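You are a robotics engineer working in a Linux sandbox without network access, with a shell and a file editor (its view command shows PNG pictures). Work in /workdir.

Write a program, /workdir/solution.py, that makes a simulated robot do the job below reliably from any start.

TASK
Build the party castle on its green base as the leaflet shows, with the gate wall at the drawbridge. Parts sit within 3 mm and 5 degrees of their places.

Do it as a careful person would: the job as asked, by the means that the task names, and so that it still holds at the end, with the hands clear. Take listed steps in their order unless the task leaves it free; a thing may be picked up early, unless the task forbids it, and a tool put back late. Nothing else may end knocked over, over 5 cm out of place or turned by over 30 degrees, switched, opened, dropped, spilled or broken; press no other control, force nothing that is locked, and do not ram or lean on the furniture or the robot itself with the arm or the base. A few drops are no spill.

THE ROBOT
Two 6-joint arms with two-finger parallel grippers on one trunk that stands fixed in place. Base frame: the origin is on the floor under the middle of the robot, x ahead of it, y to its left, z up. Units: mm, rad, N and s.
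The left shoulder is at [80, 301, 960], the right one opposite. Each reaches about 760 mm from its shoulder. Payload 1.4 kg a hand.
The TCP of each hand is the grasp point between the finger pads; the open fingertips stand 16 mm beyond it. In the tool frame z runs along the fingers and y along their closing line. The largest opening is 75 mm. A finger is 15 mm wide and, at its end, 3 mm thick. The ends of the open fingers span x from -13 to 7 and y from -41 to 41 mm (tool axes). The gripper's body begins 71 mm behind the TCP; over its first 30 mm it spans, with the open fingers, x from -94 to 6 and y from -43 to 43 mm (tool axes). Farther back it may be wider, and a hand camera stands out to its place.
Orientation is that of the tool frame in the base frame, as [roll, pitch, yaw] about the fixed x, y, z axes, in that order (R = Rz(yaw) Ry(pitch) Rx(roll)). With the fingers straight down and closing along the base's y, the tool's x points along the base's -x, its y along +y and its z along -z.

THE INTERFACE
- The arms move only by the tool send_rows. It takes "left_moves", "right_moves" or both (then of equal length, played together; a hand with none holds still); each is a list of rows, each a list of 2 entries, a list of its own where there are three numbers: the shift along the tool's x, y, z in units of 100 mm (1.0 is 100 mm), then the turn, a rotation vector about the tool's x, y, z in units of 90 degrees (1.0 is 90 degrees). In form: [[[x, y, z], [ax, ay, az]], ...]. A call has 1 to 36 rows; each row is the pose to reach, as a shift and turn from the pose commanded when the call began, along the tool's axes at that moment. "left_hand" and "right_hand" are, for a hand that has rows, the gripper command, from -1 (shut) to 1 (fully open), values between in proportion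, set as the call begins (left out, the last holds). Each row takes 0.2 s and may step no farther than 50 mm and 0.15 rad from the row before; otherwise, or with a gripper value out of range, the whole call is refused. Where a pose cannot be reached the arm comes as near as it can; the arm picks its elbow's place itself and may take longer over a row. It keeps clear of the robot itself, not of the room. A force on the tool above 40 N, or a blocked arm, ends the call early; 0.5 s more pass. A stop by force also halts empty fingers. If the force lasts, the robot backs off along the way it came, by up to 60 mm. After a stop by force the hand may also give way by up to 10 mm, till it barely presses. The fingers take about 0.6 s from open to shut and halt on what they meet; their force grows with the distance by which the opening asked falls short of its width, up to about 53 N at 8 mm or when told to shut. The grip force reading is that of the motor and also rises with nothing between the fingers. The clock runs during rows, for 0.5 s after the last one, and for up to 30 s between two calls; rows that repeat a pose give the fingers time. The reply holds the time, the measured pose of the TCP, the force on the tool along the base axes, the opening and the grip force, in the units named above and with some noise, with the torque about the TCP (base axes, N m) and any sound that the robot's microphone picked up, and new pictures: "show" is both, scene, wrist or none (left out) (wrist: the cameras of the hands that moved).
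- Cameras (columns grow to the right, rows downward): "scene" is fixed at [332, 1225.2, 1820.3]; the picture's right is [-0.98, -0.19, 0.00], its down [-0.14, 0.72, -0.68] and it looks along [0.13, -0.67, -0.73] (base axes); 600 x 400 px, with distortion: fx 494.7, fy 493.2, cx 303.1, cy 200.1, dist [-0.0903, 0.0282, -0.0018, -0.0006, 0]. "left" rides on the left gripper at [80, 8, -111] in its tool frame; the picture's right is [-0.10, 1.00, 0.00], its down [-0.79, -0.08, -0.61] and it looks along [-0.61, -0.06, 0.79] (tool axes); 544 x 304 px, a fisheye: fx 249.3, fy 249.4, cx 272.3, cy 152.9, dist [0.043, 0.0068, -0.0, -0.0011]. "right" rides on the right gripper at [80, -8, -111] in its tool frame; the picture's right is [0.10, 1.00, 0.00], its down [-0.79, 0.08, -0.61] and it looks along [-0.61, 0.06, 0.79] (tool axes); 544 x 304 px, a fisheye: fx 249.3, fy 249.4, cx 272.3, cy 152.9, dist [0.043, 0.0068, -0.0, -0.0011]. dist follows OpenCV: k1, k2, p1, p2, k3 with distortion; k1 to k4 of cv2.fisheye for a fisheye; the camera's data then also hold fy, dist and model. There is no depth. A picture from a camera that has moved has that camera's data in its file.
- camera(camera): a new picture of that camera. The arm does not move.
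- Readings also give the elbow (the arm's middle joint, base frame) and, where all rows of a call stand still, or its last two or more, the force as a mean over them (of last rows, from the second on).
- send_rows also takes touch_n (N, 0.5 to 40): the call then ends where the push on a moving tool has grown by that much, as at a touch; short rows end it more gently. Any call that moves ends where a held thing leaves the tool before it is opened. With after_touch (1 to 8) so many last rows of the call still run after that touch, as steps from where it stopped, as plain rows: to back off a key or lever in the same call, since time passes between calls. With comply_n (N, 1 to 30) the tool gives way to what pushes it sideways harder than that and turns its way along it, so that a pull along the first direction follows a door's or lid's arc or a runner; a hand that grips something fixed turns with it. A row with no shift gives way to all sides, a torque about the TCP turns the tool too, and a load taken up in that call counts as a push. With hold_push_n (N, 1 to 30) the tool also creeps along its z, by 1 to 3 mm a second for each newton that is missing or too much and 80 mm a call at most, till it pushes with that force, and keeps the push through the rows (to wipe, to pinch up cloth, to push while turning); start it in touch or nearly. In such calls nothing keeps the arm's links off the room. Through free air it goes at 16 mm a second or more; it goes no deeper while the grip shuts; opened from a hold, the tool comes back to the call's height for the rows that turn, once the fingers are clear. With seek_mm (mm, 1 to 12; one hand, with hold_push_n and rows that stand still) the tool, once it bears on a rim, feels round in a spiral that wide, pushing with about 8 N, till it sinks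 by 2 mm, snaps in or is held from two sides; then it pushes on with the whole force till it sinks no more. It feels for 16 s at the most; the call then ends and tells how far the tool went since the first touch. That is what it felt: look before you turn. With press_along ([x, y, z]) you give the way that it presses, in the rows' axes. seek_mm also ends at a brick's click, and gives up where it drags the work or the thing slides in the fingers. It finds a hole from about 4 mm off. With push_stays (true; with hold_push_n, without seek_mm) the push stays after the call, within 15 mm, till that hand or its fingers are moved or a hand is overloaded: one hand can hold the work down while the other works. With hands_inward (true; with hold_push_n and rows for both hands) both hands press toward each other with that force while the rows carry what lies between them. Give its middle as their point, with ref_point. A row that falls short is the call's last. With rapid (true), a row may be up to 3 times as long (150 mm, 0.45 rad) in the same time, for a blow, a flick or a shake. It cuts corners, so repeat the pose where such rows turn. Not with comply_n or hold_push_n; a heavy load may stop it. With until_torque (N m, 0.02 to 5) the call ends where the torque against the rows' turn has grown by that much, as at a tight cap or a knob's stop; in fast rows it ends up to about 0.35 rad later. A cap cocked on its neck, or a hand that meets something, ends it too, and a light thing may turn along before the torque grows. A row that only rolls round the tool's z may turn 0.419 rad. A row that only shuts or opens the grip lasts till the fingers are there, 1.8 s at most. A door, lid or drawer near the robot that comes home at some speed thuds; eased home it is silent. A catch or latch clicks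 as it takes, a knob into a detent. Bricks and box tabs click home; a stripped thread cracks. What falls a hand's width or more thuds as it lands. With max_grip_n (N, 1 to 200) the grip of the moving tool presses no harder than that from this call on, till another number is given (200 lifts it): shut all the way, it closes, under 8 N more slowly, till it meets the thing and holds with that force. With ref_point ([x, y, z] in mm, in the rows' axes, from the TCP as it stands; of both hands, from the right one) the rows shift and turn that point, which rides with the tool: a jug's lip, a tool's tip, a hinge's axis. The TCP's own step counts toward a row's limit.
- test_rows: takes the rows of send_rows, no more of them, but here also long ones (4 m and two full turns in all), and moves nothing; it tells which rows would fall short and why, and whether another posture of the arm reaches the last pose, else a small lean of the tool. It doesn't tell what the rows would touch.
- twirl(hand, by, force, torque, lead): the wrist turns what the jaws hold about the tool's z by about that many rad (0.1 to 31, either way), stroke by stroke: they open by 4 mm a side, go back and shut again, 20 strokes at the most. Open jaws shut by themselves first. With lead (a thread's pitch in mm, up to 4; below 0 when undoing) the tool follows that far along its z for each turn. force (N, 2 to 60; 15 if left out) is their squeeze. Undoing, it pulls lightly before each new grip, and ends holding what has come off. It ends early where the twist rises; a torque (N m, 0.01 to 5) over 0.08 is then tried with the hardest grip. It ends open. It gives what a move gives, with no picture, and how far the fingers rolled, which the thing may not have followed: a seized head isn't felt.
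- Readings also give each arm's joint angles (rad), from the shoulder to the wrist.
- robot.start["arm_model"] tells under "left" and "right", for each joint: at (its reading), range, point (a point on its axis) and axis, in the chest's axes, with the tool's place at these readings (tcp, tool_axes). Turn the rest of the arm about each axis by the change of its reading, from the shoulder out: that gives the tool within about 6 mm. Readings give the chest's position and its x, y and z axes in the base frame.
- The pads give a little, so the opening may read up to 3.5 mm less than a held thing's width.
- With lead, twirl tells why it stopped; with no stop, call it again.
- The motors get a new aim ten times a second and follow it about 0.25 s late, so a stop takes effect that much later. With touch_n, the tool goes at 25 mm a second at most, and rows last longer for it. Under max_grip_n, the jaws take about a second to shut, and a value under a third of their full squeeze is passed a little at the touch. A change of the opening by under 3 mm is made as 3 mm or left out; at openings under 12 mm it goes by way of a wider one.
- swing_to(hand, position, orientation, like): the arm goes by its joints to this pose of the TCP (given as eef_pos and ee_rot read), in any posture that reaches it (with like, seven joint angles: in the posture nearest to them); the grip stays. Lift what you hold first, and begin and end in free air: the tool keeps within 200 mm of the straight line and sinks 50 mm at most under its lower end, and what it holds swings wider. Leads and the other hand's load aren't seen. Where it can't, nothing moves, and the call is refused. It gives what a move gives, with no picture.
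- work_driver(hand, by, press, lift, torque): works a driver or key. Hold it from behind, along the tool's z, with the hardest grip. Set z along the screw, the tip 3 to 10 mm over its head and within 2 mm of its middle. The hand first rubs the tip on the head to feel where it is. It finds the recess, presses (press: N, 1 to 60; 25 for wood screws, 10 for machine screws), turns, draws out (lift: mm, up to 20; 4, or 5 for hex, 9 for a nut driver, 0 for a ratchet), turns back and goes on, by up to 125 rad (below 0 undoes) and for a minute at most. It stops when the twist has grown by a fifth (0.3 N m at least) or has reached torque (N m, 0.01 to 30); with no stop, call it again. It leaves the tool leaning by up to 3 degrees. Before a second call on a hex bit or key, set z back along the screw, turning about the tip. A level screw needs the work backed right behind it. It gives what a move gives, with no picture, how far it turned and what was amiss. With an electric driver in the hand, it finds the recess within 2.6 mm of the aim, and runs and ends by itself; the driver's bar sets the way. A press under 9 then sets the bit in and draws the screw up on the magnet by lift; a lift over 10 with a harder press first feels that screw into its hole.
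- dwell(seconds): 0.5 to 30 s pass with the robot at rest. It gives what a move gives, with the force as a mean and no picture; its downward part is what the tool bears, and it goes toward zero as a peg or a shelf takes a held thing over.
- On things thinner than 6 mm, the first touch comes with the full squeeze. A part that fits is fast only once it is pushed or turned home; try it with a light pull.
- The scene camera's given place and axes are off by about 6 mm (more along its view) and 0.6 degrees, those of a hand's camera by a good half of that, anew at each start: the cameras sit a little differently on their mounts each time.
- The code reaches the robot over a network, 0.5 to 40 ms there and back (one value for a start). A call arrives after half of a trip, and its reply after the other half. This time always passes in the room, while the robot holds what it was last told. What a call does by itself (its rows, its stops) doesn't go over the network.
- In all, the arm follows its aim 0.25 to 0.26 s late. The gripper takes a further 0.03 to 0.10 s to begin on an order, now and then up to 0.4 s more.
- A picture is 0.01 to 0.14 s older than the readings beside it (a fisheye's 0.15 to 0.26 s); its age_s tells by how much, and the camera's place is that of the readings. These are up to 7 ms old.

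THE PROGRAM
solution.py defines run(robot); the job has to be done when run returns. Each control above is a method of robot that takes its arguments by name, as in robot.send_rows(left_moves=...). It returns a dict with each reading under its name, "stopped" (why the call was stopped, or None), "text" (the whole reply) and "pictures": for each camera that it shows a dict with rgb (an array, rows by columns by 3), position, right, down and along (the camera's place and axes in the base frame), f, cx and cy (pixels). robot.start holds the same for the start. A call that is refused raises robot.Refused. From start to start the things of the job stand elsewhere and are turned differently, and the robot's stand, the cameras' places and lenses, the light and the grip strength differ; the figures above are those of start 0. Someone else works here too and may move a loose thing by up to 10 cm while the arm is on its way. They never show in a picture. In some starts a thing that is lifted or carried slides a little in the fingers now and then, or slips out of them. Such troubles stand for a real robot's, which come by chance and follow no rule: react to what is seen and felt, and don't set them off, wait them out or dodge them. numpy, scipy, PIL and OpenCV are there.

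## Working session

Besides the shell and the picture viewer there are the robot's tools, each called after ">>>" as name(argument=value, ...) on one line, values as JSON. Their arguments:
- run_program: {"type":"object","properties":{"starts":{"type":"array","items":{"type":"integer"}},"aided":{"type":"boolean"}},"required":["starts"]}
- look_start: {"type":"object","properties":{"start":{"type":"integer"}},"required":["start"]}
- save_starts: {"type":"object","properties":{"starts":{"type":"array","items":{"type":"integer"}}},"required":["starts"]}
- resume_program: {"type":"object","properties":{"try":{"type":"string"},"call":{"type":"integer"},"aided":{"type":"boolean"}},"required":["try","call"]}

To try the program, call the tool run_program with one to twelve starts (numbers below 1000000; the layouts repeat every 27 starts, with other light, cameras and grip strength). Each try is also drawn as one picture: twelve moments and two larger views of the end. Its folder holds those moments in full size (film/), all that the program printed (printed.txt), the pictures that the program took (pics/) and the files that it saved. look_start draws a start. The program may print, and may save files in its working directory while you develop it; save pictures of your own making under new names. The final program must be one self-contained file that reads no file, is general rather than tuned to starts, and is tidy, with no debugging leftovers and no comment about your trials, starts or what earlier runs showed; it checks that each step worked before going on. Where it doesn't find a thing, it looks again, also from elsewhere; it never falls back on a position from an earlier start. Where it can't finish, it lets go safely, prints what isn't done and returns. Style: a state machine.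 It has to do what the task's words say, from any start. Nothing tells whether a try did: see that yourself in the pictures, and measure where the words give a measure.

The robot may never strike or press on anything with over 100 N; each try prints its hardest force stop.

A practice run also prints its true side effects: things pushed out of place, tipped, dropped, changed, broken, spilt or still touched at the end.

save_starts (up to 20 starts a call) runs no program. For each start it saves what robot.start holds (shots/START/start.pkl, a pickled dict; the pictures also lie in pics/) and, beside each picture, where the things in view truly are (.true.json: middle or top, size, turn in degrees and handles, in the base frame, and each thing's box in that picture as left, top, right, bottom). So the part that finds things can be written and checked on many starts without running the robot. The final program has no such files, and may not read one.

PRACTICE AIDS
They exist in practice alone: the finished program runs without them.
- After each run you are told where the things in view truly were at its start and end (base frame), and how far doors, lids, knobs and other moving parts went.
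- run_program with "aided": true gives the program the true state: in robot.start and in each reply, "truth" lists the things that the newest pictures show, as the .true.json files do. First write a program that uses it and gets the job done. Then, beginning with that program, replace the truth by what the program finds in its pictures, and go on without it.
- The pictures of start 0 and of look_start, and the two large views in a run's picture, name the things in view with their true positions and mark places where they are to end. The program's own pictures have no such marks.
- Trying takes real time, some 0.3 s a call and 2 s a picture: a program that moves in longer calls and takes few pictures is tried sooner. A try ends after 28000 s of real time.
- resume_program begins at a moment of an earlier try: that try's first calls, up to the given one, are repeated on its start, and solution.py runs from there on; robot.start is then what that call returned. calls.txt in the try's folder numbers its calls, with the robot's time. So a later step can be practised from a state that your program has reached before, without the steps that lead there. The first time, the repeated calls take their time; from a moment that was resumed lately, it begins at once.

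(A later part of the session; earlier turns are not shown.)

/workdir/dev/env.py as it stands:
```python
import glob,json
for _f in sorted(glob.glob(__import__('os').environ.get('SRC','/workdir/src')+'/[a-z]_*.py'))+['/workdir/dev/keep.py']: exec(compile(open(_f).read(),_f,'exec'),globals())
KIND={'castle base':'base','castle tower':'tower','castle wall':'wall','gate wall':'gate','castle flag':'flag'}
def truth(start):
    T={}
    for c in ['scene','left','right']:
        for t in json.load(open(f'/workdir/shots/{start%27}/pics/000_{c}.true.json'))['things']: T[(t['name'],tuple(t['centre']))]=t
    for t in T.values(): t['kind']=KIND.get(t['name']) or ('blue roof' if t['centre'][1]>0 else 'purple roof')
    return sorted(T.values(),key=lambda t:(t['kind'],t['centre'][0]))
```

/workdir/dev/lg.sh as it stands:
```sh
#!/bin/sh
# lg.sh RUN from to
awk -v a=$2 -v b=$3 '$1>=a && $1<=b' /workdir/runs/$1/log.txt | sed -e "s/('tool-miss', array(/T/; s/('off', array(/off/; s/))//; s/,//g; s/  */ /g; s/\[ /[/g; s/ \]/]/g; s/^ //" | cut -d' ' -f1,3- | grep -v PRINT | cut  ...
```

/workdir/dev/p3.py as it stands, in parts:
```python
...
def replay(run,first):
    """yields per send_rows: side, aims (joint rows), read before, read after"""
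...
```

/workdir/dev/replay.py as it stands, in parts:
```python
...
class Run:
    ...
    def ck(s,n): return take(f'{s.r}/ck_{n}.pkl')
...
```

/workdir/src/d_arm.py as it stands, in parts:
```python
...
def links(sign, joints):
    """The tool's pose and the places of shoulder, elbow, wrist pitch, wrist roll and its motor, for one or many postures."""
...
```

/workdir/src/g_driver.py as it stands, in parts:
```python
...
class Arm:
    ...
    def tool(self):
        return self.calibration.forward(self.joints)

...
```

```bash
cd /workdir && cat src/g_driver.py src/f_space.py
```

```text
# ---------------------------------------------------------------- driving an arm

DRAG = np.array([7.5, 21.0, 15.0, 13.0, 11.5, 11.5]) * 1e-3  # how far a moving joint trails its aim
DROOP = np.array([0.0, 3.0, 4.0, 0.0, 0.0, 0.0]) * 1e-3  # how far it hangs beyond its aim in the mean
SWING = np.array([9.5, 0.0, 17.0, -17.0, 17.0, 15.0]) * 1e-3  # the size of the swings that shake a joint loose
SCATTER = np.array([1.8, 0.0, 3.5, 2.0, 1.3, 1.4]) * 1e-3  # how far from its aim a shaken joint comes to rest
SHOULDER, WIND = np.eye(6)[1], 0.026  # the joint that lowers the hand, and the lead with which it just moves
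ROW_LIMIT, ROW_SHIFT, ROW_TURN = 36, 48.0, 0.14


class Trouble(Exception):
    """A step did not work, and things may no longer be where they were."""


class Arm:
    """One arm with its gripper and camera. Postures are true joint angles unless they are named `read` or `aim`."""

    def __init__(self, robot, side):
        self.robot, self.side, self.sign = robot, side, SIDES[side]
        self.note(robot.start)
        self.aim = self.read
        self.adrift = True  # whether the robot may be commanded to another pose than that of the aim
        self.picture = robot.start["pictures"][side]
        self.given_mount = inverse(forward(self.sign, self.read)) @ camera_pose(self.picture)
        self.calibration = Calibration(self.sign, self.given_mount)
        self.parked = backward(self.sign, frame((250, 390 * self.sign, 1020), tool_axes(0.4 * self.sign, 0.1)))
        self.other = None  # the other arm
        self.load = None  # the part in the fingers
        self.hold = self.first_hold = None  # its pose in the tool frame, now and when it was taken
        self.release = None  # the opening at which to let it go

    def note(self, reply):
        axes = Rotation.from_euler("xyz", reply[self.side + "_ee_rot"]).as_matrix()
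        self.read = backward(self.sign, frame(reply[self.side + "_eef_pos"], axes))
        self.opening = min(max(reply[self.side + "_grip_width"], 0.0), FULL_OPENING)
        self.force = np.array(reply[self.side + "_contact_force"])

    @property
    def strain(self):
        return np.clip(self.aim - self.read, -2.5 * DRAG, 2.5 * DRAG)

    @property
    def joints(self):
        return self.calibration.true_joints(self.read, self.strain)

    @property
    def tool(self):
        return self.calibration.forward(self.joints)

    def bodies(self, joints=None, opening=None):
        """The arm as it stands, or as it would in another posture, for what it obstructs and hides."""
        joints = self.joints if joints is None else joints
        tool = self.calibration.forward(joints)
        places = apply(self.calibration.root, links(self.sign, joints)[1])
        return [Body(tool, hand_shape(round(self.opening if opening is None else opening))), Body(tool, wrist_shape(self.sign)),
                *(limb(start, end, radius) for start, end, radius in zip(places, places[1:], LIMB_RADII))]

    def synchronise(self):
        """Makes the pose that the robot is commanded to known, by commanding the one it stands at."""
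        tool = forward(self.sign, self.read)
        with contextlib.suppress(self.robot.Refused):
            reply = self.robot.swing_to(hand=self.side, position=tool[:3, 3].tolist(),
                                        orientation=Rotation.from_matrix(tool[:3, :3]).as_euler("xyz").tolist())
            self.aim, self.adrift = self.read, bool(reply["stopped"])
            self.note(reply)

    def send(self, aims, opening=None, **options):
        """Plays motor aims as rows, filling in more where a step is too long."""
        rows, last = [], self.aim
        for aim in aims:
            step = difference(forward(self.sign, aim), forward(self.sign, last))
            count = math.ceil(max(1.0, 1.04 * norm(step[:3]) / ROW_SHIFT, 1.04 * norm(step[3:]) / ROW_TURN))
            rows += [last + (aim - last) * (k + 1) / count for k in range(count)]
            last = aim
        if opening is not None:
            options[self.side + "_hand"] = float(np.clip(2 * opening / FULL_OPENING - 1, -1, 1))
        for first in range(0, len(rows), ROW_LIMIT):
            batch = np.array(rows[first:first + ROW_LIMIT])
            steps = inverse(forward(self.sign, self.aim)) @ forward(self.sign, batch)
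            moves = [[(step[:3, 3] / 100).tolist(), (rotvec(step[:3, :3]) / (math.pi / 2)).tolist()] for step in steps]
            reply = self.robot.send_rows(**{self.side + "_moves": moves}, **options)
            self.note(reply)
            fault = reply["stopped"] or next((line for line in reply["text"].splitlines() if "out of reach" in line), None)
            self.aim = self.read if fault else batch[-1]
            if self.load:
                self.load.pose = self.tool @ self.hold
            if fault:
                self.adrift = True
                raise Trouble(fault)

    def aim_for(self, joints, way=0.0):
        """The motor aims that bring the joints to these angles when they come moving in this way (-1 to 1 each)."""
        return joints - self.calibration.bias(joints) - DROOP + DRAG * way

    def follow(self, path, pace):
        """Goes along a path at `pace` mm a row (one value, or one for each posture), leading each joint by its drag."""
        gone = travel(self.sign, path)
        pace = np.minimum(pace, 12 + 0.9 * np.minimum(gone, gone[-1] - gone))
        times = np.concatenate([[0], np.cumsum(np.diff(gone) * 2 / (pace[1:] + pace[:-1]))])
        moments = np.linspace(0, times[-1], math.ceil(times[-1]) + 1)
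        rows = np.stack([np.interp(moments, times, angles) for angles in path.T], -1)
        ways = np.clip(np.diff(rows, axis=0) / 6e-4, -1, 1)
        aims = list(self.aim_for(rows[1:], ways))
        self.send(aims + aims[-1:] * 2 + [self.aim_for(rows[-1], 0.6 * ways[-1])])

    def within_reach(self, tool, count=17):
        """Tool poses on the straight way to a pose and their postures, as far along it as the arm can get."""
        start, step = self.tool, difference(tool, self.tool)
        tools = np.array([nudge(start, step * share) for share in np.linspace(0, 1, count)])
        postures = np.vstack([self.joints, self.calibration.backward(tools[1:])])
        leeways = self.calibration.leeway(postures)
        reached = np.cumprod(leeways > min(-0.1, leeways[0] - 0.01)).sum()
        return tools[:reached], postures[:reached]

    def line(self, tool, pace):
        """Takes the tool straight to a pose."""
        path = self.within_reach(tool, 9)[1]
        if len(path) < 9:
            raise Trouble("a straight move is out of reach")
        self.follow(path, pace)

    def trim(self, tool):
        """Edges the joints that are off toward a pose nearby."""
        goal = self.calibration.backward(tool)
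        for _ in range(6):
            miss = np.nan_to_num(goal - self.joints)
            off, way = abs(miss) > [0.0022, 0.002, 0.0025, 0.004, 0.005, 0.01], np.sign(miss)
            if not off.any():
                break
            lead = np.maximum(way * (self.aim + DROOP - self.read), 0.6 * DRAG) + np.clip(0.8 * abs(miss), 0.003, 0.015)
            aim = np.where(off, self.read - DROOP + way * np.minimum(lead, 2.5 * DRAG), self.aim)
            self.send([(self.aim + aim) / 2, aim, aim])

    def shake_to(self, joints):
        """Comes to a posture from above, with the other joints swinging ever less about it, so that they end unstrained."""
        centre = self.aim_for(joints)
        leads = [-0.03 - WIND] * 3 + list(np.linspace(WIND - 0.03, WIND, 7))
        self.send([centre + SWING * size * (-1) ** (k + 1) + SHOULDER * lead
                   for k, (size, lead) in enumerate(zip(np.linspace(2.4, 0.5, 10), leads))]
                  + [centre + SHOULDER * WIND, centre + SHOULDER * WIND / 2])

    def shake(self, centre, chosen):
        """Shakes only the chosen joints to new aims; friction holds the others."""
        centre = np.where(chosen, centre, self.aim)
        self.send([centre + SWING * chosen * size * (-1) ** (k + 1) for k, size in enumerate(np.linspace(1.9, 0.6, 16))]
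                  + [centre] * 2)

    def dip(self, angle):
        """Lowers the hand by the shoulder alone, and presses a little if it doesn't get there."""
        goal, start = self.read[1] + angle, self.aim + SHOULDER * (self.read - DROOP - self.aim)
        self.send([start + SHOULDER * (WIND + angle * share) for share in (0.25, 0.5, 0.75, 1, 1)])
        for _ in range(3):
            if goal - self.read[1] > 0.0025:
                self.send([self.aim + SHOULDER * min(goal - self.read[1], 0.008)] * 2)

    def slopes(self):
        """How the held part's pose changes with each joint's angle."""
        poses = self.calibration.forward(self.joints + 1e-4 * np.vstack([np.zeros(6), np.eye(6)])) @ self.hold
        return np.array([difference(pose, poses[0]) for pose in poses[1:]]).T * 1e4

    def dipped(self, height):
        """The angle of the dip that brings the held part to a height, and the part's pose then."""
        angle, rate, back = 0.0, self.slopes()[2, 1], inverse(self.tool) @ self.load.pose
        for _ in range(4):
            pose = self.calibration.forward(self.joints + SHOULDER * angle) @ back
            angle += (height - pose[2, 3]) / rate
        return angle, pose

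    def grip(self, opening, rows=4, **options):
        self.send([self.aim] * rows, opening, **options)

    def gripper(self):
        """The hand as its own camera has it."""
        return Body(inverse(self.calibration.mount), hand_shape(round(self.opening)))

    def camera(self, joints):
        return Camera(self.picture, self.calibration.forward(joints) @ self.calibration.mount, self.gripper(), TRUNK)

    def look(self):
        self.picture = self.robot.camera(camera=self.side)["pictures"][self.side]
        view = View(self.picture, self.calibration.camera(self.read, self.strain), self.gripper(), TRUNK + self.other.bodies())
        view.arm, view.read, view.strain = self, self.read, self.strain
        return view


def finest_step(slopes, miss, play):
    """Which of the light joints to shake, and by how much, so that the least is left of a miss when the shoulder has dipped.
    Each joint that is shaken adds its scatter. None if they can't make up for the miss."""
    plans = []
    for swing, pitch, roll, twist in list(itertools.product((False, True), repeat=4))[1:]:
        chosen = np.array([swing, False, False, pitch, roll, twist])
        used = slopes * (chosen + SHOULDER)
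        step = np.linalg.solve(used.T @ used + 4 * np.eye(6), -used.T @ miss)
        left = used @ step + miss
        plans.append((left @ left + ((used * SCATTER) ** 2).sum(), abs(left).max(), chosen, step * chosen))
    usable = [plan for plan in plans if plan[1] < 0.75 * play and abs(plan[3]).max() < 0.04]
    return min(usable, key=lambda plan: plan[0])[2:] if usable else (None, None)


# ---------------------------------------------------------------- free space

ROOMY = 22.0  # the clearance that free moves keep, in mm
CRUISE = 865.0  # long moves stay above this height if they can, clear of things that have been moved unseen
LIMB_RADII = (40, 46, 42, 42)
TOUCH = 3.0  # fingertips may come so much nearer to the table and the boards than to other things
TABLE_TOP = Body(frame((0, 0, TABLE - TOUCH)), Shape([box((-500, 1500), (-1500, 1500), (-100, 0))]))
TRUNK = [Body(np.eye(4), Shape([box((-200, 172), (-436, 436), (700, 864)), box((-200, 40), (-170, 170), (700, 1250))]))] + [
    Body(frame(hub(sign)), Shape([turned([(52, -120), (52, 45)], 12)])) for sign in SIDES.values()]


def clustered(balls, size=32):
    """Splits balls (x, y, z, radius) into equally long groups of near neighbours."""
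    if len(balls) <= size:
        return [balls[np.arange(size) % len(balls)]]
    order = np.argsort(balls[:, np.ptp(balls[:, :3], axis=0).argmax()], kind="stable")
    half = size * math.ceil(len(balls) / size / 2)
    return clustered(balls[order[:half]], size) + clustered(balls[order[half:]], size)


def skin_balls(solids, spacing, radius):
    points = np.vstack([solid.skin(spacing)[0] for solid in solids])
    return np.column_stack([points, np.full(len(points), radius)])


@functools.lru_cache(maxsize=None)
def hand_balls(sign, opening):
    """The hand as groups of balls: fine at the fingertips, coarser and with more to spare farther back."""
    solids = hand_shape(opening).solids
    pieces = [(solids[i:i + 1], spacing, radius) for finger in (0, 4)
              for i, spacing, radius in ((finger, 4.5, 0), (finger + 1, 7, 1.5), (finger + 2, 10, 3), (finger + 3, 13, 4))]
    pieces += [(solids[8:], 15, 6), (wrist_shape(sign).solids[:1], 24, 9), (wrist_shape(sign).solids[1:], 14, 5)]
    return np.array([group for piece in pieces for group in clustered(skin_balls(*piece))])


@functools.lru_cache(maxsize=None)
def part_balls(shape):
    return np.array(clustered(skin_balls([Solid(shape.corners)], 9, 0)))


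class Space:
    """Tells how far a hand, what it holds and its arm are from a set of bodies."""

    def __init__(self, arm, bodies, opening, load=None):
        """`load` is the held part as a body in the tool frame."""
        self.arm, self.bodies = arm, bodies
        self.balls = hand_balls(arm.sign, 3 * math.ceil(min(opening, FULL_OPENING) / 3))
        if load:
            held = part_balls(load.shape).copy()
            held[..., :3] = apply(load.pose, held[..., :3])
            self.balls = np.vstack([self.balls, held])
        self.centres = (self.balls[..., :3].min(1) + self.balls[..., :3].max(1)) / 2
        self.radii = (norm(self.balls[..., :3] - self.centres[:, None]) + self.balls[..., 3]).max(1)

    def hand_clearance(self, tools, bodies, most):
        """The least distance of the hand from some bodies for each of some tool poses, up to `most`."""
        least = np.full(len(tools), most, float)
        centres = self.centres @ tools[:, :3, :3].transpose(0, 2, 1) + tools[:, None, :3, 3]
        low, high = centres.min(1) - self.radii.max() - most, centres.max(1) + self.radii.max() + most
        for body in bodies:
            corners = body.corners
            near = np.flatnonzero((low < corners.max(0)).all(1) & (high > corners.min(0)).all(1) & (least > -10))
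            if not len(near):
                continue
            rough = body.distance(centres[near].reshape(-1, 3)).reshape(len(near), -1) - self.radii
            poses, groups = np.nonzero(rough < least[near, None])
            if len(poses):
                poses, balls = near[poses], self.balls[groups]
                points = balls[..., :3] @ tools[poses, :3, :3].transpose(0, 2, 1) + tools[poses, None, :3, 3]
                np.minimum.at(least, poses, (body.distance(points.reshape(-1, 3)).reshape(len(poses), -1) - balls[..., 3]).min(1))
        return least

    def clearance(self, postures, most=ROOMY):
        """The same for postures, with the forearm too; the hand keeps off the robot's own body as the readings have it."""
        postures = np.asarray(postures)
        calibration = self.arm.calibration
        tools, places = links(self.arm.sign, postures - calibration.offsets)
        least = np.minimum(self.hand_clearance(calibration.forward(postures), self.bodies, most), self.hand_clearance(tools, TRUNK, most))
        shoulder, elbow, pitch, roll, motor = np.moveaxis(places, 1, 0)
        beads = np.stack([elbow + (pitch - elbow) * share for share in np.linspace(0, 1, 8)] + [(pitch + roll) / 2, motor], 1)
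        low, high = beads.min((0, 1)) - LIMB_RADII[1] - most, beads.max((0, 1)) + LIMB_RADII[1] + most
        for body in self.bodies:
            corners = body.corners
            if (low < corners.max(0)).all() and (high > corners.min(0)).all():
                distances = body.distance(beads.reshape(-1, 3)).reshape(len(beads), -1)
                least = np.minimum(least, distances.min(1) - LIMB_RADII[1])
        centres = self.centres @ tools[:, :3, :3].transpose(0, 2, 1) + (tools[:, :3, 3] - shoulder)[:, None]
        upper = (elbow - shoulder)[:, None]
        shares = np.clip((centres * upper).sum(2) / UPPER_ARM ** 2, 0, 1)
        return np.minimum(least, (norm(centres - shares[..., None] * upper) - self.radii).min(1) - LIMB_RADII[0] - 5)


def travel(sign, postures):
    """How far the hand has gone at each posture of a path, in mm, with turns counted by the hand's far end."""
    tools = forward(sign, postures)
    cosines = ((tools[1:, :3, :3] * tools[:-1, :3, :3]).sum((1, 2)) - 1) / 2
    steps = np.maximum(norm(np.diff(tools[:, :3, 3], axis=0)), 330 * np.arccos(np.clip(cosines, -1, 1)))
    return np.concatenate([[0], np.cumsum(steps + 1e-9)])


def filled(sign, postures, spacing):
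    """A path through the postures in even steps of the joints."""
    path = [postures[0]]
    for start, end in itertools.pairwise(postures):
        count = math.ceil(travel(sign, np.linspace(start, end, 5))[-1] / spacing)
        path += list(np.linspace(start, end, count + 1)[1:])


def stride(postures, start):
    """A rough measure of the way from `start` to each posture, in mm."""
    return norm((postures - start) * [450, 450, 350, 280, 250, 250])


def route(space, start, goal, chance):
    """A path between two postures and its clearances, or None; it may begin and end close to things.
    Ways with room for a part that has slid in the fingers are tried first."""
    sign, calibration = space.arm.sign, space.arm.calibration
    first, last = space.clearance([start, goal], 2 * ROOMY)
    limits = (np.min([start, goal, LOWEST + calibration.offsets + 0.03], 0), np.max([start, goal, HIGHEST + calibration.offsets - 0.03], 0))

    def raised(posture, height):
        return posture - np.array([0, 1.0, 0.25, -0.6, 0, 0]) * height / 450

    def drawn_in(posture):
        return np.concatenate([posture[:1], space.arm.parked[1:4], posture[4:]])

    ends = calibration.forward(np.array([start, goal]))
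    lowest = (space.centres @ ends[:, 2, :3].T + ends[:, 2, 3] - space.radii[:, None]).min(0)
    wanted = np.maximum(CRUISE - lowest, 0) * (norm(ends[0, :2, 3] - ends[1, :2, 3]) > 120)
    heights = sorted(itertools.product((0, 45, 100, 170), repeat=2), key=lambda pair: abs(pair - 1.15 * wanted).sum())
    detours = [[raised(start, up), raised(goal, down)] for up, down in heights]
    tries = [(vias, 2 * ROOMY, 0.3) for vias in detours]
    detours += [[raised(start, up), drawn_in(start), drawn_in(goal), raised(goal, up)] for up in (60, 150)]
    detours += [[via + chance.normal(0, 0.05 + k % 250 / 600, 6) for via in detours[chance.integers(1, len(detours))]]
                for k in range(750)]
    tries += [(vias, np.interp(k, (250, 750), (ROOMY, ROOMY / 2)), 0.12) for k, vias in enumerate(detours)]
    for vias, room, slope in tries:
        path = filled(sign, [start, *np.clip(vias, *limits), goal], 14)
        gone = travel(sign, path)
        needed = np.minimum(room, np.minimum(first + slope * gone, last + slope * (gone[-1] - gone))) - 1.5
        if (space.clearance(path[2::5], room) >= needed[2::5]).all() if len(path) > 2 else True:
            clearances = space.clearance(path, 2 * ROOMY)
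            if (clearances >= needed).all():
                return path, clearances
    return None


def lookouts(arm, target, nearest, farthest, chance, count=4000):
    """Random postures that have a point in clear view above the fingers, and the camera's place in each."""
    mount = arm.calibration.mount
    bearing = math.atan2(*(target - hub(arm.sign))[1::-1])
    axes = tool_axes(bearing + chance.uniform(-2, 2, count), chance.uniform(-45, 65, count) * DEG)
    axes = axes @ turns(0, chance.uniform(-0.5, 0.5, count))
    spots = unit(np.column_stack([chance.uniform(-0.55, 0.55, count), chance.uniform(-0.45, -0.1, count), np.ones(count)]))
    eyes = target - (axes @ mount[:3, :3] @ spots[..., None])[..., 0] * chance.uniform(nearest, farthest, (count, 1))
    tools = np.tile(np.eye(4), (count, 1, 1))
    tools[:, :3, :3], tools[:, :3, 3] = axes, eyes - axes @ mount[:3, 3]
    postures = arm.calibration.backward(tools)
    kept = (arm.calibration.leeway(postures) > 0.08) & (eyes[:, 2] > target[2])
    return postures[kept], eyes[kept]
```

```bash
cd /workdir && sed -n 218,246p runs/057_start244/calls.txt | cut -c1-260; dev/lg.sh 057_start244 200 236 420 | grep -n "TROUBLE\|->" ; ls runs/057_start244 | head
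```

```text
218 386.6 s send_rows
219 387.7 s send_rows
220 388.8 s send_rows
221 391.7 s send_rows
222 393.4 s send_rows
223 394.6 s send_rows
224 394.6 s camera
225 400.5 s send_rows
226 401.9 s send_rows
227 403.2 s send_rows
228 403.9 s swing_to
229 405.1 s send_rows
230 406.4 s send_rows
231 407.8 s send_rows
232 409.1 s send_rows
233 409.8 s swing_to
234 411.6 s send_rows
235 412.7 s send_rows
236 414.0 s send_rows
237 414.7 s swing_to
238 416.1 s send_rows
239 417.6 s send_rows
240 418.4 s swing_to
241 422.9 s send_rows
242 422.9 s camera
243 425.1 s send_rows
244 426.6 s send_rows
245 428.7 s send_rows
246 428.8 s camera
1:200 grip 62.0 -> 61.8 F [0.6 1. 2.8]
5:203 -> back left tower [436 637 786] left pinch [0. 0. 72.] tilt 22 in part 23 skew 0 open 70.0 rest None cpu 2
13:221 grip 0 -> 43.7 F [4. 3.7 -0.1]
14:223 grip 0 -> 43.8 F [1.1 1.5 -0.3] sag 4.5
18:225 TROUBLE stopped in row 25 (left hand): the force on the tool passed its limit at 40 N (the readings are from after the stop); the commanded pose is now the measured one 
22:229 TROUBLE stopped in row 4 (left hand): the force on the tool passed its limit at 40 N (the readings are from after the stop); the commanded pose is now the measured one 
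27:235 TROUBLE stopped in row 1 (left hand): the force on the tool passed its limit at 40 N (the readings are from after the stop); the commanded pose is now the measured one 
calls.txt
ck_1002.pkl
ck_1023.pkl
ck_1029.pkl
ck_1050.pkl
ck_1054.pkl
ck_1073.pkl
ck_1079.pkl
ck_119.pkl
ck_157.pkl
```

```bash
cd /workdir && cat dev/m_run.py | head -150; cat dev/replay.py; grep -n "TROUBLE" runs/057_start244/log.txt | cut -c1-400; cat runs/057_start244/printed.txt | cut -c1-330
```

```text
def run(robot):
    opt=dict(l.split('=') for l in open('/workdir/dev/options.txt').read().split())
    resumed=robot.start.get('clock',0)>0.5
    rec=Recorder(robot); LOG=open('log.txt','w',buffering=1); FITS=[]; t0=time.process_time()
    def log(*a): print(f'{rec.calls:4d} {rec.clock:6.0f}',*a,file=LOG)
    G_['log']=log
    if resumed:
        b=take(opt['resume'],rec); rec.calls=b.call; state=getattr(b,b.state)
        for a in b.arms: a.note(robot.start)
        b.setbacks=(Trouble,robot.Refused,ValueError)
        for s,p in b.placed.items():
            if getattr(p,'stance',None) is None: p.stance=inverse(b.base.pose)@p.pose if s in FLAGS+ROOFS else s.pose
    else: b=Builder(rec); state=b.prepare
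    cur=['']
    NAME={'tower':'castle tower','wall':'castle wall','gate':'gate wall','flag':'castle flag','base':'castle base'}
    def things(t): return t['things'] if isinstance(t,dict) and 'things' in t else [x for v in t.values() for x in things(v)] if isinstance(t,dict) else t
    def true(p):
        if rec.truth is None: return ''
        T=[t for t in things(rec.truth) if t['name']==NAME.get(p.kind,'tower roof')]; c=p.centre
        if not T: return 'true?'
        t=min(T,key=lambda t:norm(t['centre']-c)); per={'tower':90,'wall':180,'gate':180}.get(p.kind,360)
        return f"true {np.int32(np.round(t['centre']-c))} L{t['tilt']}"+('' if 'roof' in p.kind else f" Y{wrap(t['yaw']-yaw_of(p.pose)/DEG,per):.0f}")
    seen={}
    def watch(t):
        now={}
        for x in things(t): now.setdefault(x['name'],[]).append(np.array(x['centre']))
            for c in v:
                if k in seen and ('castle' in k or 'roof' in k or 'gate' in k) and min(norm(c-o) for o in seen[k])>4 and (b.part is None or norm(c-b.part.centre)>45) and (b.take is None or norm(c-b.arm.tool[:3,3])>75) and all(norm(c-q.centre)>9 for q in b.things()) and b.fixtures: log('   TRULY MOVED',k,c)
            seen.setdefault(k,[]).extend(c for c in v if all(norm(c-o)>1 for o in seen[k]))
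    rec.watch=watch
    if 'scene' in opt:
        def scene(r,kw):
            cv2.imwrite(f'sc_{rec.calls}.png',r['pictures']['scene']['rgb'][:,:,::-1]); log('   scene',[(k[0],len(v)) for k,v in kw.items() if k.endswith('moves')],*[np.int32(r[h+'_eef_pos']) for h in SIDES],*[np.round(r[h+'_joint angles'],2) for h in SIDES],*[np.int32(t['centre']) for t in things(r['truth']) if t['name'] in('castle tower','gate wall')])
            if rec.calls>=int(opt['scene']): raise Stop
        rec.scene=scene
    def patch(owner,name):
        def deco(g):
            f=owner[name] if isinstance(owner,dict) else getattr(owner,name)
            h=lambda *a,**k:g(f,*a,**k); h.__name__=name
            owner.__setitem__(name,h) if isinstance(owner,dict) else setattr(owner,name,h)
        return deco
    @patch(Arm,'look')
    def _(f,a):
        v=f(a); v.number=rec.calls; v.side=a.side; return v
    last=[None]
    @patch(G_,'fit')
    def _(f,*a,**k):
        r=f(*a,**k); last[0]=r[0]; return r
    def record(tag):
        by={}
        for s in last[0] or []:
            if len(s.points):
                m=np.full(len(s.points),np.nan); m[s.found]=s.misses()[0]
                by.setdefault((s.view.number,s.view.side),[]).append(np.column_stack([s.view.project(apply(s.body.pose,s.points)),m]).astype(np.float32))
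        for k,v in by.items(): FITS.append((tag,*k,np.vstack(v)))
    def agr(body): return '/'.join(f'{s.agreeing()}:{len(s.points)}' for s in last[0] if s.body is body)
    quiet=[0]
    @patch(Workshop,'gone')
    def _(f,w,v):
        quiet[0]=1; r=f(w,v); quiet[0]=0
        if r: log('   GONE',[(p.kind,np.int32(p.centre).tolist(),true(p)) for p in r])
        return r
    @patch(Workshop,'confirm')
    def _(f,w,th,views,*a,**k):
        p=th.pose; r=f(w,th,views,*a,**k)
        if views and (not quiet[0] or r is False):
            record(cur[0]); log('   confirm',th.kind,r,fmt(difference(th.pose,p)),agr(th),('tool-miss',fmt(difference(w.arm.tool,th.pose@w.take.tool))) if cur[0]=='grasp' and not w.arm.load else '',true(th))
        return r
    @patch(Workshop,'fit_castle')
    def _(f,w,views,part=None,*a,**k):
        if not a:
            w.p0=[v.pose for v in views],w.base.pose; r=f(w,views,part); record(cur[0])
            for s,q in [(None,w.base),*w.placed.items()]:
                if shown(r,q) is False or cur[0]=='inspect': log('   ABSENT' if shown(r,q) is False else '   seen',s and s.name,agr(q),fmt(difference(q.pose,w.base.pose@s.pose)) if s else '',true(q))
            return r
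        p,B=w.p0; r=f(w,views,part,*a,**k); record(cur[0])
        log('   castle base',agr(w.base),fmt(difference(w.base.pose,B))[[0,1,5]],'part',agr(part),'cam',*[norm(difference(v.pose,q)[:3]).round(1) for v,q in zip(views,p)],*(('off',fmt(difference(part.pose,w.seat(w.slot)))) if part and (cur[0]!='line_up' or part.pose[2,3]<w.entry()[2,3]+5) else ()),true(part))
        return r
    @patch(Workshop,'find_slide')
    def _(f,w,a,views):
        p=a.load.pose; f(w,a,views); d=difference(a.load.pose,p)
        if len(views)==1 or norm(d[:3])>3:
            last[0]=[Sighting(v,a.load,w.things()) for v in views]; [s.search(1.5) for s in last[0]]; record('slide')
            log('   SLID' if norm(d[:3])>5 else '   hold',fmt(d),agr(a.load),a.opening,true(a.load))
    @patch(Builder,'watch_flag')
    def _(f,w):
        r=f(w); log('   flag twist %.1f'%(w.twist/DEG),'lean %.1f'%(lean_of(w.part.pose)/DEG),agr(w.part),'tool-miss',fmt(difference(r,w.take.pose@w.take.tool)),'touch %.1f'%touching(r,w.part.pose,w.excess),true(w.part)); return r
    @patch(Builder,'look_at_flag')
    def _(f,w,views):
        r=f(w,views)
        if cur[0]=='check_flag': record('flag'); log('   look',w.slot.name,len(views),'twist %.1f'%(w.twist/DEG),'lean %.1f'%(lean_of(w.part.pose)/DEG),'share %.2f'%r,agr(w.part),true(w.part),*[np.round(unit(v.pose[:3,3]-w.part.centre)@w.part.pose[:3,:3],1) for v in views])
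        return r
    @patch(Arm,'send')
    def _(f,a,aims,*x,**k):
        a0=a.aim
        try: return f(a,aims,*x,**k)
        except Trouble as e:
            if 'reach' in str(e): keep((a.sign,a0,np.array(aims),a.other.read,str(e)),f'reach_{rec.calls}.pkl')
            raise
    @patch(Arm,'dipped')
    def _(f,a,h):
        r=f(a,h); log('     miss',np.round(difference(r[1],b.entry())*[1,1,1,1/DEG,1/DEG,1/DEG],2)[[0,1,3,4,5]],'h %.1f'%(a.load.pose[2,3]-h),'hold',fmt(difference(a.hold,inverse(b.take.grasp.tool)))); return r
    for n in('shake_to','dip','trim','shake'):
        @patch(Arm,n)
        def _(f,a,*x,n=n):
            r=f(a,*x); log('    ',n,*((np.flatnonzero(x[1])+1,) if n=='shake' else ('F',a.force))); return r
    @patch(Arm,'grip')
    def _(f,a,o,*x,**k):
        r=f(a,o,*x,**k)
        if cur[0] in('grasp','push_home','set_down','turn_flag'): log('   grip',o,'->',a.opening,'F',a.force,*(['sag %.1f'%(b.origin[2,3]+b.take.lift-a.tool[2,3])] if a.load and cur[0]=='grasp' else []))
        return r
    @patch(Workshop,'recognise')
    def _(f,w,views):
        n=len(w.parts); f(w,views); log('   found',*[f'{p.kind}{np.int32(p.centre)}L{lean_of(p.pose)/DEG:.0f}' for p in w.parts[n:]],[(x.kind,np.int32(x.pose[:2,3]).tolist()) for x in w.fixtures],'missing',dict(w.missing()))
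        if w.missing() and 'views' in opt or opt.get('views')=='2': keep(w,f'views_{rec.calls}.pkl')
    class Stop(Exception): pass
    STATES=[n for n in vars(Builder) if n in 'prepare take_stock choose approach grasp set_down carry line_up push_home check_place recover finish post_observer inspect turn_flag reach_flag check_flag'.split()]
    for n in STATES:
        @patch(Builder,n)
        def _(f,w,n=n):
            cur[0]=n
            if n in('choose','recover'):
                w.call=rec.calls; w.state=n; w.sightings=None; v=w.views; w.views=[]; keep(w,f'ck_{rec.calls}.pkl'); w.views=v
                with open('fits.pkl','wb') as o: pickle.dump(FITS,o)
            if len(w.placed)>=int(opt.get('parts',99)) and n=='choose' or w.troubles>int(opt.get('troubles',99)): raise Stop
            log(n.upper()); t=time.process_time()
            try: r=f(w)
            except w.setbacks as e: log('  TROUBLE',e,traceback.format_exc() if isinstance(e,ValueError) else ''); w.said=getattr(w,'said',[])+[f'{rec.calls} {n} {e}'[:90]]; raise
            if n=='choose' and r==w.approach:
                k=w.take; T=k.pose@k.tool
                log('  ->',w.slot.name,np.int32(w.part.centre),k.arm.side,'pinch',k.grasp.pinch,'tilt %.0f'%(math.acos(-T[2,2])/DEG),'in part %.0f'%(math.acos(-k.grasp.tool[2,2])/DEG),'skew %.0f'%(k.skew/DEG),'open',k.opening,'rest',None if w.rest is None else (np.int32(w.rest[:3,3]),round(lean_of(w.rest)/DEG)),'cpu %.0f'%(time.process_time()-t))
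            return r
    G_['print']=lambda *a,**k:(__import__('builtins').print(*a,**k) if k else log('PRINT',*a))
    try: experiment(b) if 'experiment' in G_ else b.run(getattr(b,state.__name__ if not resumed else b.state))
    except Stop: pass
    except Exception: log(traceback.format_exc()); b.said=getattr(b,'said',[])+[traceback.format_exc()[-200:]]
    with open('fits.pkl','wb') as o: pickle.dump(FITS,o)
    b.views=[]; b.sightings=None; keep(b,'end.pkl')
    log('END placed',len(b.placed),'troubles',b.troubles,'cpu',round(time.process_time()-t0))
    __import__('builtins').print(len(b.placed),'placed')
exec(open('/workdir/dev/env.py').read())
import re
class Run:
    def __init__(s,name):
        s.r=r='/workdir/runs/'+name
        pics=sorted((p for p in glob.glob(r+'/pics/*.png') if not os.path.basename(p).startswith('000_')),key=lambda p:int(os.path.basename(p).split('_')[0]))
        calls=[int(l.split()[0]) for l in open(r+'/calls.txt') if l.split()[-1]=='camera']; s.M=dict(zip(calls[::-1],pics[::-1]))
        s.log=[l for l in open(r+'/log.txt').read().splitlines() if l.split() and l.split()[0].isdigit()]; s.cks=sorted(int(re.findall(r'ck_(\d+)',p)[0]) for p in glob.glob(r+'/ck_*.pkl'))
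    def ck(s,n): return take(f'{s.r}/ck_{n}.pkl')
    def marks(s,word): return [int(l.split()[0]) for l in s.log if l.split()[2:3]==[word]]
    def view(s,n,b):
        p=s.M[n]; a=b.arms['right' in os.path.basename(p)]; d=json.load(open(p[:-3]+'json')); d['rgb']=cv2.imread(p)[:,:,::-1]
        a.read=a.aim=backward(a.sign,camera_pose(d)@inverse(a.given_mount)); a.picture=d
        v=View(d,a.calibration.camera(a.read,a.strain),a.gripper(),TRUNK+a.other.bodies()); v.arm,v.read,v.strain,v.number=a,a.read,a.strain,n
        return v
96: 225    400   TROUBLE stopped in row 25 (left hand): the force on the tool passed its limit at 40 N (the readings are from after the stop); the commanded pose is now the measured one 
101: 229    405   TROUBLE stopped in row 4 (left hand): the force on the tool passed its limit at 40 N (the readings are from after the stop); the commanded pose is now the measured one 
107: 235    413   TROUBLE stopped in row 1 (left hand): the force on the tool passed its limit at 40 N (the readings are from after the stop); the commanded pose is now the measured one 
610: 919   1400   TROUBLE stopped in row 8 (left hand): the force on the tool passed its limit at 40 N (the readings are from after the stop); the commanded pose is now the measured one 
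613: 921   1402   TROUBLE stopped in row 3 (left hand): the force on the tool passed its limit at 40 N (the readings are from after the stop); the commanded pose is now the measured one 
16 placed
```

```bash
cd /workdir && ls runs/057_start244 | grep -v "^ck_"; cat > dev/t90.py <<'E'
exec(open('/workdir/dev/replay.py').read())
R=Run(sys.argv[1])
for n in map(int,sys.argv[2:]):
    b=R.ck(n)
    for a in b.arms:
        print(n,b.state,a.side,'tool',np.int32(a.tool[:3,3]),'z',np.round(a.tool[:3,2],2),'read',np.round(a.read,2),'F',a.force,'load',a.load and (a.load.kind,np.int32(a.load.centre)), 'elbow',np.int32(links(a.sign,a.read)[1][1]))
    print('  base',np.int32(b.base.centre),[(s.name) for s in b.placed])
E
python3 dev/t90.py 057_start244 224 225 227 229 232 235 919 921; dev/lg.sh 057_start244 905 930 200
```

```text
calls.txt
end.pkl
film
film.png
fits.pkl
log.txt
pics
printed.txt
solution.py
224 choose left tool [431 637 828] z [ 0.36  0.09 -0.93] read [-0.77  0.79  1.29  0.63  1.41 -0.48] F [ 1.1  1.5 -0.3] load ('tower', array([433, 637, 788], dtype=int32)) elbow [ 209  445 1145]
224 choose right tool [ 233 -390 1026] z [ 0.13 -0.05 -0.99] read [-0.44 -0.16  1.79  1.44  1.56 -0.03] F [0.  0.2 1.2] load None elbow [  39 -290 1220]
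  base [508  89 738] ['back right tower', 'front left tower']
225 recover left tool [593 127 871] z [ 0.33 -0.12 -0.94] read [ 0.33  1.13  0.49  1.07  1.56 -0.04] F [ 7.2 -3.3  0.5] load ('tower', array([594, 127, 831], dtype=int32)) elbow [ 305  216 1071]
225 recover right tool [ 233 -390 1026] z [ 0.13 -0.05 -0.99] read [-0.44 -0.16  1.79  1.44  1.56 -0.03] F [0.  0.2 1.2] load None elbow [  39 -290 1220]
  base [508  89 738] ['back right tower', 'front left tower']
227 choose left tool [596 125 867] z [ 0.34 -0.12 -0.93] read [ 0.33  1.14  0.5   1.05  1.56 -0.04] F [11.8 -4.2 -1.1] load ('tower', array([597, 125, 827], dtype=int32)) elbow [ 306  216 1070]
227 choose right tool [ 232 -390 1023] z [ 0.11 -0.04 -0.99] read [-0.45 -0.15  1.79  1.44  1.56 -0.03] F [-0.7  1.3 -0.4] load None elbow [  42 -291 1221]
  base [508  89 738] ['back right tower', 'front left tower']
229 recover left tool [580 134 845] z [ 0.26 -0.09 -0.96] read [ 0.32  1.16  0.54  1.08  1.57 -0.03] F [12.2 -4.2  2.2] load ('tower', array([578, 135, 805], dtype=int32)) elbow [ 308  216 1065]
229 recover right tool [ 232 -390 1023] z [ 0.11 -0.04 -0.99] read [-0.45 -0.15  1.79  1.44  1.56 -0.03] F [-0.7  1.3 -0.4] load None elbow [  42 -291 1221]
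  base [508  89 738] ['back right tower', 'front left tower']
232 choose left tool [582 134 848] z [ 0.26 -0.09 -0.96] read [ 0.32  1.17  0.51  1.09  1.57 -0.03] F [-6.5  1.7 -3.7] load ('tower', array([580, 134, 807], dtype=int32)) elbow [ 309  216 1063]
232 choose right tool [ 233 -390 1029] z [ 0.14 -0.06 -0.99] read [-0.44 -0.17  1.78  1.44  1.56 -0.03] F [-0.1 -0.8 -0.6] load None elbow [  37 -289 1220]
  base [508  89 738] ['back right tower', 'front left tower']
235 recover left tool [592 131 864] z [ 0.32 -0.11 -0.94] read [ 0.32  1.13  0.53  1.05  1.57 -0.03] F [-22.4   7.2  -8.8] load ('tower', array([593, 131, 823], dtype=int32)) elbow [ 305  218 1072]
235 recover right tool [ 233 -390 1029] z [ 0.14 -0.06 -0.99] read [-0.44 -0.17  1.78  1.44  1.56 -0.03] F [-1.4 -0.6  0.2] load None elbow [  37 -289 1220]
  base [508  89 738] ['back right tower', 'front left tower']
919 recover left tool [594 150 941] z [ 0.18 -0.62 -0.76] read [ 0.16  1.01  0.5   1.19  0.96 -0.91] F [-2.6  0.  -4.3] load None elbow [ 300  260 1099]
919 recover right tool [ 472   12 1019] z [ 0.56  0.26 -0.79] read [0.59 0.57 1.06 0.91 1.64 0.76] F [-6.4 -4.2 -3.4] load None elbow [ 194 -210 1182]
  base [510  88 738] ['back right tower', 'front left tower', 'back left tower', 'front right tower', 'left wall', 'back wall', 'right wall', 'gate', 'back left roof', 'front right roof', 'back right roof', 'front left roof', 'front right flag', 'front left flag', 'back right flag']
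921 choose left tool [587 160 945] z [ 0.16 -0.62 -0.77] read [ 0.14  0.99  0.53  1.22  0.95 -0.94] F [-6.9  1.4 -3.4] load None elbow [ 298  265 1104]
921 choose right tool [ 472   12 1019] z [ 0.56  0.26 -0.79] read [0.59 0.57 1.06 0.91 1.64 0.76] F [-6.4 -4.2 -3.4] load None elbow [ 194 -210 1182]
  base [510  88 738] ['back right tower', 'front left tower', 'back left tower', 'front right tower', 'left wall', 'back wall', 'right wall', 'gate', 'back left roof', 'front right roof', 'back right roof', 'front left roof', 'front right flag', 'front left flag', 'back right flag']
906 dip F [-6.5 1.2 -1.7]
908 castle base 5:5/10:10 [-0.5 0.2 0.] part 27:42/59:76 cam 4.1 4.5 off [-0.2 -0.3 9.3 -0.6 0.7 40.] true [-58 -132 -10] L4 Y-40
908 PUSH_HOME
911 castle base 4:5/10:10 [-0.2 -0.3 -0.4] part 18:30/46:60 cam 3.8 4.0 off [0.7 -0.3 1.6 -0.1 -0.7 40.5] true [-61 -130 -2] L4 Y-40
914 castle base 5:5/10:10 [-0.3 0.2 0.1] part 17:31/50:62 cam 3.1 3.9 off [0.7 -0.4 3.1 -0.3 -0.3 39.9] true [-60 -130 -3] L4 Y-39
917 castle base 5:5/10:10 [-0.4 -0.1 -0.1] part 18:30/45:53 cam 2.2 3.9 off [0.9 -0.6 1.7 -0.2 -1.1 40.5] true [-60 -130 -2] L4 Y-40
918 grip 23.0 -> 23.0 F [-11. 1.9 -2.2]
919 TROUBLE stopped in row 8 (left hand): the force on the tool passed its limit at 40 N (the readings are from after the stop); the commanded pose is now the measured one 
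919 RECOVER
921 TROUBLE stopped in row 3 (left hand): the force on the tool passed its limit at 40 N (the readings are from after the stop); the commanded pose is now the measured one 
921 RECOVER
921 CHOOSE
921 INSPECT
```

```bash
cd /workdir && cat src/d_arm.py src/e_calibration.py; grep -c "passed its limit" runs/0{3[3-9],4*,5*}_start*/log.txt | grep -v ":0"
```

```text
# ---------------------------------------------------------------- the arms' build

SIDES = {"left": 1, "right": -1}
SHOULDER_OUT, UPPER_ARM, FOREARM, ELBOW_BEND, WRIST_DROP = 20.0, 264.0, math.hypot(245, 60), math.atan2(60, 245), 74.0
WRIST_TO_TCP, MOTOR_OUT = np.array([44.0, 0.0, 166.3]), 68.0
# The joints' limits, drawn in to keep clear of a straight elbow and of a locked wrist.
LOWEST = np.array([-2.583, -1.536, ELBOW_BEND + 0.185, -1.536, 0.235, -2.059])
HIGHEST = np.array([3.019, 2.059, 3.054, 1.536, 2.907, 2.059])
DOWN = np.diag([-1.0, 1.0, -1.0])
FULL_OPENING = 75.0


def turns(axis, angles):
    """Rotation matrices about a base axis (0, 1 or 2), one for each angle."""
    i, j = (axis + 1) % 3, (axis + 2) % 3
    matrices = np.zeros(np.shape(angles) + (3, 3))
    matrices[..., axis, axis] = 1
    matrices[..., i, i] = matrices[..., j, j] = np.cos(angles)
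    matrices[..., j, i] = np.sin(angles)
    matrices[..., i, j] = -np.sin(angles)
    return matrices


def tool_axes(heading, tilt):
    """Fingers leaning out from straight down by `tilt`, toward `heading`."""
    return turns(2, heading) @ turns(1, -np.asarray(tilt)) @ DOWN


def hub(sign):
    return np.array([60.0, 300.0 * sign, 960.0])


def links(sign, joints):
    """The tool's pose and the places of shoulder, elbow, wrist pitch, wrist roll and its motor, for one or many postures."""
    q = np.moveaxis(np.asarray(joints, float), -1, 0)
    swing = turns(2, -sign * q[0])
    pitched = swing @ turns(1, q[1] + q[2] + q[3] - math.pi)
    shoulder = hub(sign) + SHOULDER_OUT * swing[..., 0]
    elbow = shoulder + UPPER_ARM * (swing @ turns(1, q[1]))[..., 2]
    pitch = elbow + FOREARM * (swing @ turns(1, q[1] + q[2] - ELBOW_BEND))[..., 2]
    roll = pitch - WRIST_DROP * pitched[..., 2]
    tool = np.zeros(q.shape[1:] + (4, 4))
    tool[..., :3, :3] = pitched @ turns(0, sign * (q[4] - math.pi / 2)) @ turns(2, sign * q[5]) @ DOWN
    tool[..., :3, 3] = roll + tool[..., :3, :3] @ WRIST_TO_TCP
    tool[..., 3, 3] = 1
    return tool, np.stack([shoulder, elbow, pitch, roll, roll + MOTOR_OUT * pitched[..., 0]], -2)


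def forward(sign, joints):
    return links(sign, joints)[0]


def backward(sign, tool):
    """The joint angles for one or many tool poses; NaN where the arm is too short."""
    axes = tool[..., :3, :3]
    roll = tool[..., :3, 3] - axes @ WRIST_TO_TCP - hub(sign)
    swing = np.arctan2(roll[..., 1], roll[..., 0])
    local = turns(2, -swing) @ axes @ DOWN
    pitch = np.arctan2(local[..., 0, 2], local[..., 2, 2])
    out = np.hypot(roll[..., 0], roll[..., 1]) - SHOULDER_OUT + WRIST_DROP * np.sin(pitch)
    up = roll[..., 2] + WRIST_DROP * np.cos(pitch)
    cosine = (out * out + up * up - UPPER_ARM ** 2 - FOREARM ** 2) / (2 * UPPER_ARM * FOREARM)
    bend = np.where(abs(cosine) < 1.01, np.arccos(np.clip(cosine, -1, 1)), np.nan)
    shoulder = np.arctan2(out, up) - np.arctan2(FOREARM * np.sin(bend), UPPER_ARM + FOREARM * np.cos(bend))
    elbow = bend + ELBOW_BEND
    return np.stack([-sign * swing, shoulder, elbow, pitch + math.pi - shoulder - elbow,
                     sign * np.arcsin(np.clip(-local[..., 1, 2], -1, 1)) + math.pi / 2,
                     sign * np.arctan2(local[..., 1, 0], local[..., 1, 1])], -1)


def leeway(joints):
    """How far postures are from the joints' limits, in rad; negative if out of reach."""
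    return np.nan_to_num(np.minimum(joints - LOWEST, HIGHEST - joints).min(-1), nan=-1.0)


def weight_torques(sign, joints):
    """Roughly the torque that the arm's own weight puts on each joint, in N m."""
    tool, places = links(sign, joints)
    shoulder, elbow, pitch, roll, _ = np.moveaxis(places, -2, 0)
    fingers, level = tool[..., :3, 2], turns(2, -sign * np.asarray(joints)[..., 0])[..., 1]
    masses = [(1.2, (shoulder + elbow) / 2), (0.8, (elbow + pitch) / 2), (0.45, (pitch + roll) / 2),
              (1.1, roll + 58 * fingers)]
    hinges = [(shoulder, level), (elbow, level), (pitch, level), (roll, sign * cross(level, unit(pitch - roll)))]
    torques = [sum(-9.81e-3 * mass * cross(axis, middle - place)[..., 2] for mass, middle in masses[i:])
               for i, (place, axis) in enumerate(hinges)]
    return np.stack([0 * torques[0], *torques, 0 * torques[0]], -1)


def finger_solids(sign, opening):
    """One finger, from sections at its depths: (z, far edge's x, pad's recess, thickness)."""
    sections = [(16, -5.8, -0.2, 2.75), (-11.2, -29.7, 0.93, 7.5), (-30, -46.3, 1.7, 15.25), (-44, -67, 2.2, 20.5),
                (-50, -93, 2.5, 23.5), (-72, -93, 2.5, 24)]
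    rings = [[(x, sign * (opening / 2 + y), z) for x in (6.15, far) for y in (recess, thick)] for z, far, recess, thick in sections]
    return [Solid(rings[0] + rings[1], "black"), Solid(rings[1] + rings[2], "black"),
            Solid(rings[2] + rings[3]), Solid(rings[3] + rings[4] + rings[5])]


@functools.lru_cache(maxsize=None)
def hand_shape(opening):
    """The gripper in its tool frame, open by so many (whole) mm."""
    rails = box((-94, 6), (-43, 43), (-101, -73))
    rack = box((-10, 6), (-41, 41), (-76, -62))
    return Shape([*finger_solids(1, opening), *finger_solids(-1, opening), rails, rack], spacing=2.0)


@functools.lru_cache(maxsize=None)
def wrist_shape(sign):
    """What lies behind the gripper, in its tool frame: the motor housing, and the camera on its stick."""
    housing = Solid(np.add(circle(32, -101, 8) + circle(32, -196, 8), (-44, 0, 0)))
    camera = box((67, 93), (8 * sign - 13, 8 * sign + 13), (-128, -100))
    return Shape([housing, camera, box((-10, 70), (8 * sign - 7, 8 * sign + 7), (-130, -103))])


@functools.lru_cache(maxsize=None)
def limb_shape(length, radius):
    return Shape([turned([(radius / 2, -radius), (radius, -radius / 3), (radius, length + radius / 3),
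                          (radius / 2, length + radius)], 8)])


def limb(start, end, radius):
    """A body round the line between two joints."""
    way = unit(end - start)
    return Body(frame(start, rotation(unit(cross(Z, way) + 1e-9 * X) * math.acos(way[2]))), limb_shape(round(norm(end - start)), radius))


# ---------------------------------------------------------------- calibration

TABLE = 730.0
BASE_TOP = TABLE + BASE_HEIGHT
PLAY = np.array([3.2, 0, 0, 0, 0.7, 0.6]) * 1e-3  # backlash of the joints that carry no weight
GIVE = np.array([0, 0.085, 0.06, 0.06, 0.06, 0.06])  # share of a motor's strain that its gear takes up
SAG = np.array([0, 1.15, 0, 9.0, 11.0, 0]) * 1e-3  # rad for each N m


class Calibration:
    """How an arm's true joint angles differ from its readings, and where its camera sits on the hand."""

    # How large each error is likely to be: joint offsets, sag, the hand's seat on the arm, the arm's on the trunk.
    SPREAD = np.array([0.012, 0.01, 0.01, 0.05, 0.04, 0.04] + [4e-4, 1e-3, 3e-3, 3e-3]
                      + [1.0, 1.2, 1.2, 0.003, 0.008, 0.008] + [12, 5, 3, 0.003, 0.015, 0.002])

    def __init__(self, sign, mount):
        self.sign, self.mount = sign, mount
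        self.set(np.zeros(len(self.SPREAD)))

    def set(self, values):
        self.values = values
        self.offsets, self.sag = values[:6], SAG + np.concatenate([[0], values[6:10], [0]])
        self.seat = nudge(np.eye(4), values[10:16])
        self.root = nudge(frame(hub(self.sign)), values[16:]) @ frame(-hub(self.sign))

    def forward(self, joints):
        return self.root @ forward(self.sign, joints) @ self.seat

    def backward(self, tool):
        return backward(self.sign, inverse(self.root) @ tool @ inverse(self.seat))

    def leeway(self, joints):
        """How far the motors' aims would be from their limits, in rad."""
        return leeway(joints - self.offsets) - 0.03

    def bias(self, joints):
        return self.offsets + self.sag * weight_torques(self.sign, joints)

    def true_joints(self, read, strain):
        """`strain` is how far each motor's aim lies beyond its reading."""
        return read + self.bias(read) - PLAY * np.tanh(strain / 0.004) - GIVE * strain

    def camera(self, read, strain):
        return self.forward(self.true_joints(read, strain)) @ self.mount


Fix = collections.namedtuple("Fix", "calibration read strain from_base root_weight")


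def base_fix(calibration, view, base, covariance):
    """What a picture tells of the camera's place over the base."""
    weight = np.linalg.inv(covariance + np.linalg.inv(spread(0.35, 0.08)))
    return Fix(calibration, view.read, view.strain, inverse(base.pose) @ view.pose, np.linalg.cholesky(weight).T)


def calibrate(calibrations, fixes, base):
    """Finds the arms' errors and the base's place that agree best with all the fixes; returns each fix's miss."""
    size, start = len(Calibration.SPREAD), base.pose
    groups = [[fix for fix in fixes if fix.calibration is calibration] for calibration in calibrations]

    def misses(values):
        base.pose = standing(*start[:2, 3] + 30 * values[:2], BASE_TOP, yaw_of(start) + 0.2 * values[2])
        rows = []
        for calibration, own, scaled in zip(calibrations, groups, values[3:].reshape(-1, size)):
            calibration.set(scaled * Calibration.SPREAD)
            if own:
                cameras = calibration.camera(np.array([fix.read for fix in own]), np.array([fix.strain for fix in own]))
                rows += [fix.root_weight @ difference(camera, base.pose @ fix.from_base) for fix, camera in zip(own, cameras)]
        return np.concatenate(rows)

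    values = np.concatenate([np.zeros(3)] + [calibration.values / Calibration.SPREAD for calibration in calibrations])
    for _ in range(5):
        miss = misses(values)
        slope = np.array([misses(values + step) - miss for step in 1e-3 * np.eye(len(values))]).T * 1e3
        sizes = norm(miss.reshape(-1, 6))
        weighted = slope / np.repeat(1 + (sizes / max(4, 2 * np.median(sizes))) ** 2, 6)[:, None]
        values = values - np.linalg.solve(weighted.T @ slope + np.eye(len(values)), weighted.T @ miss + values)
    return norm(misses(values).reshape(-1, 6))
runs/057_start244/log.txt:10
```

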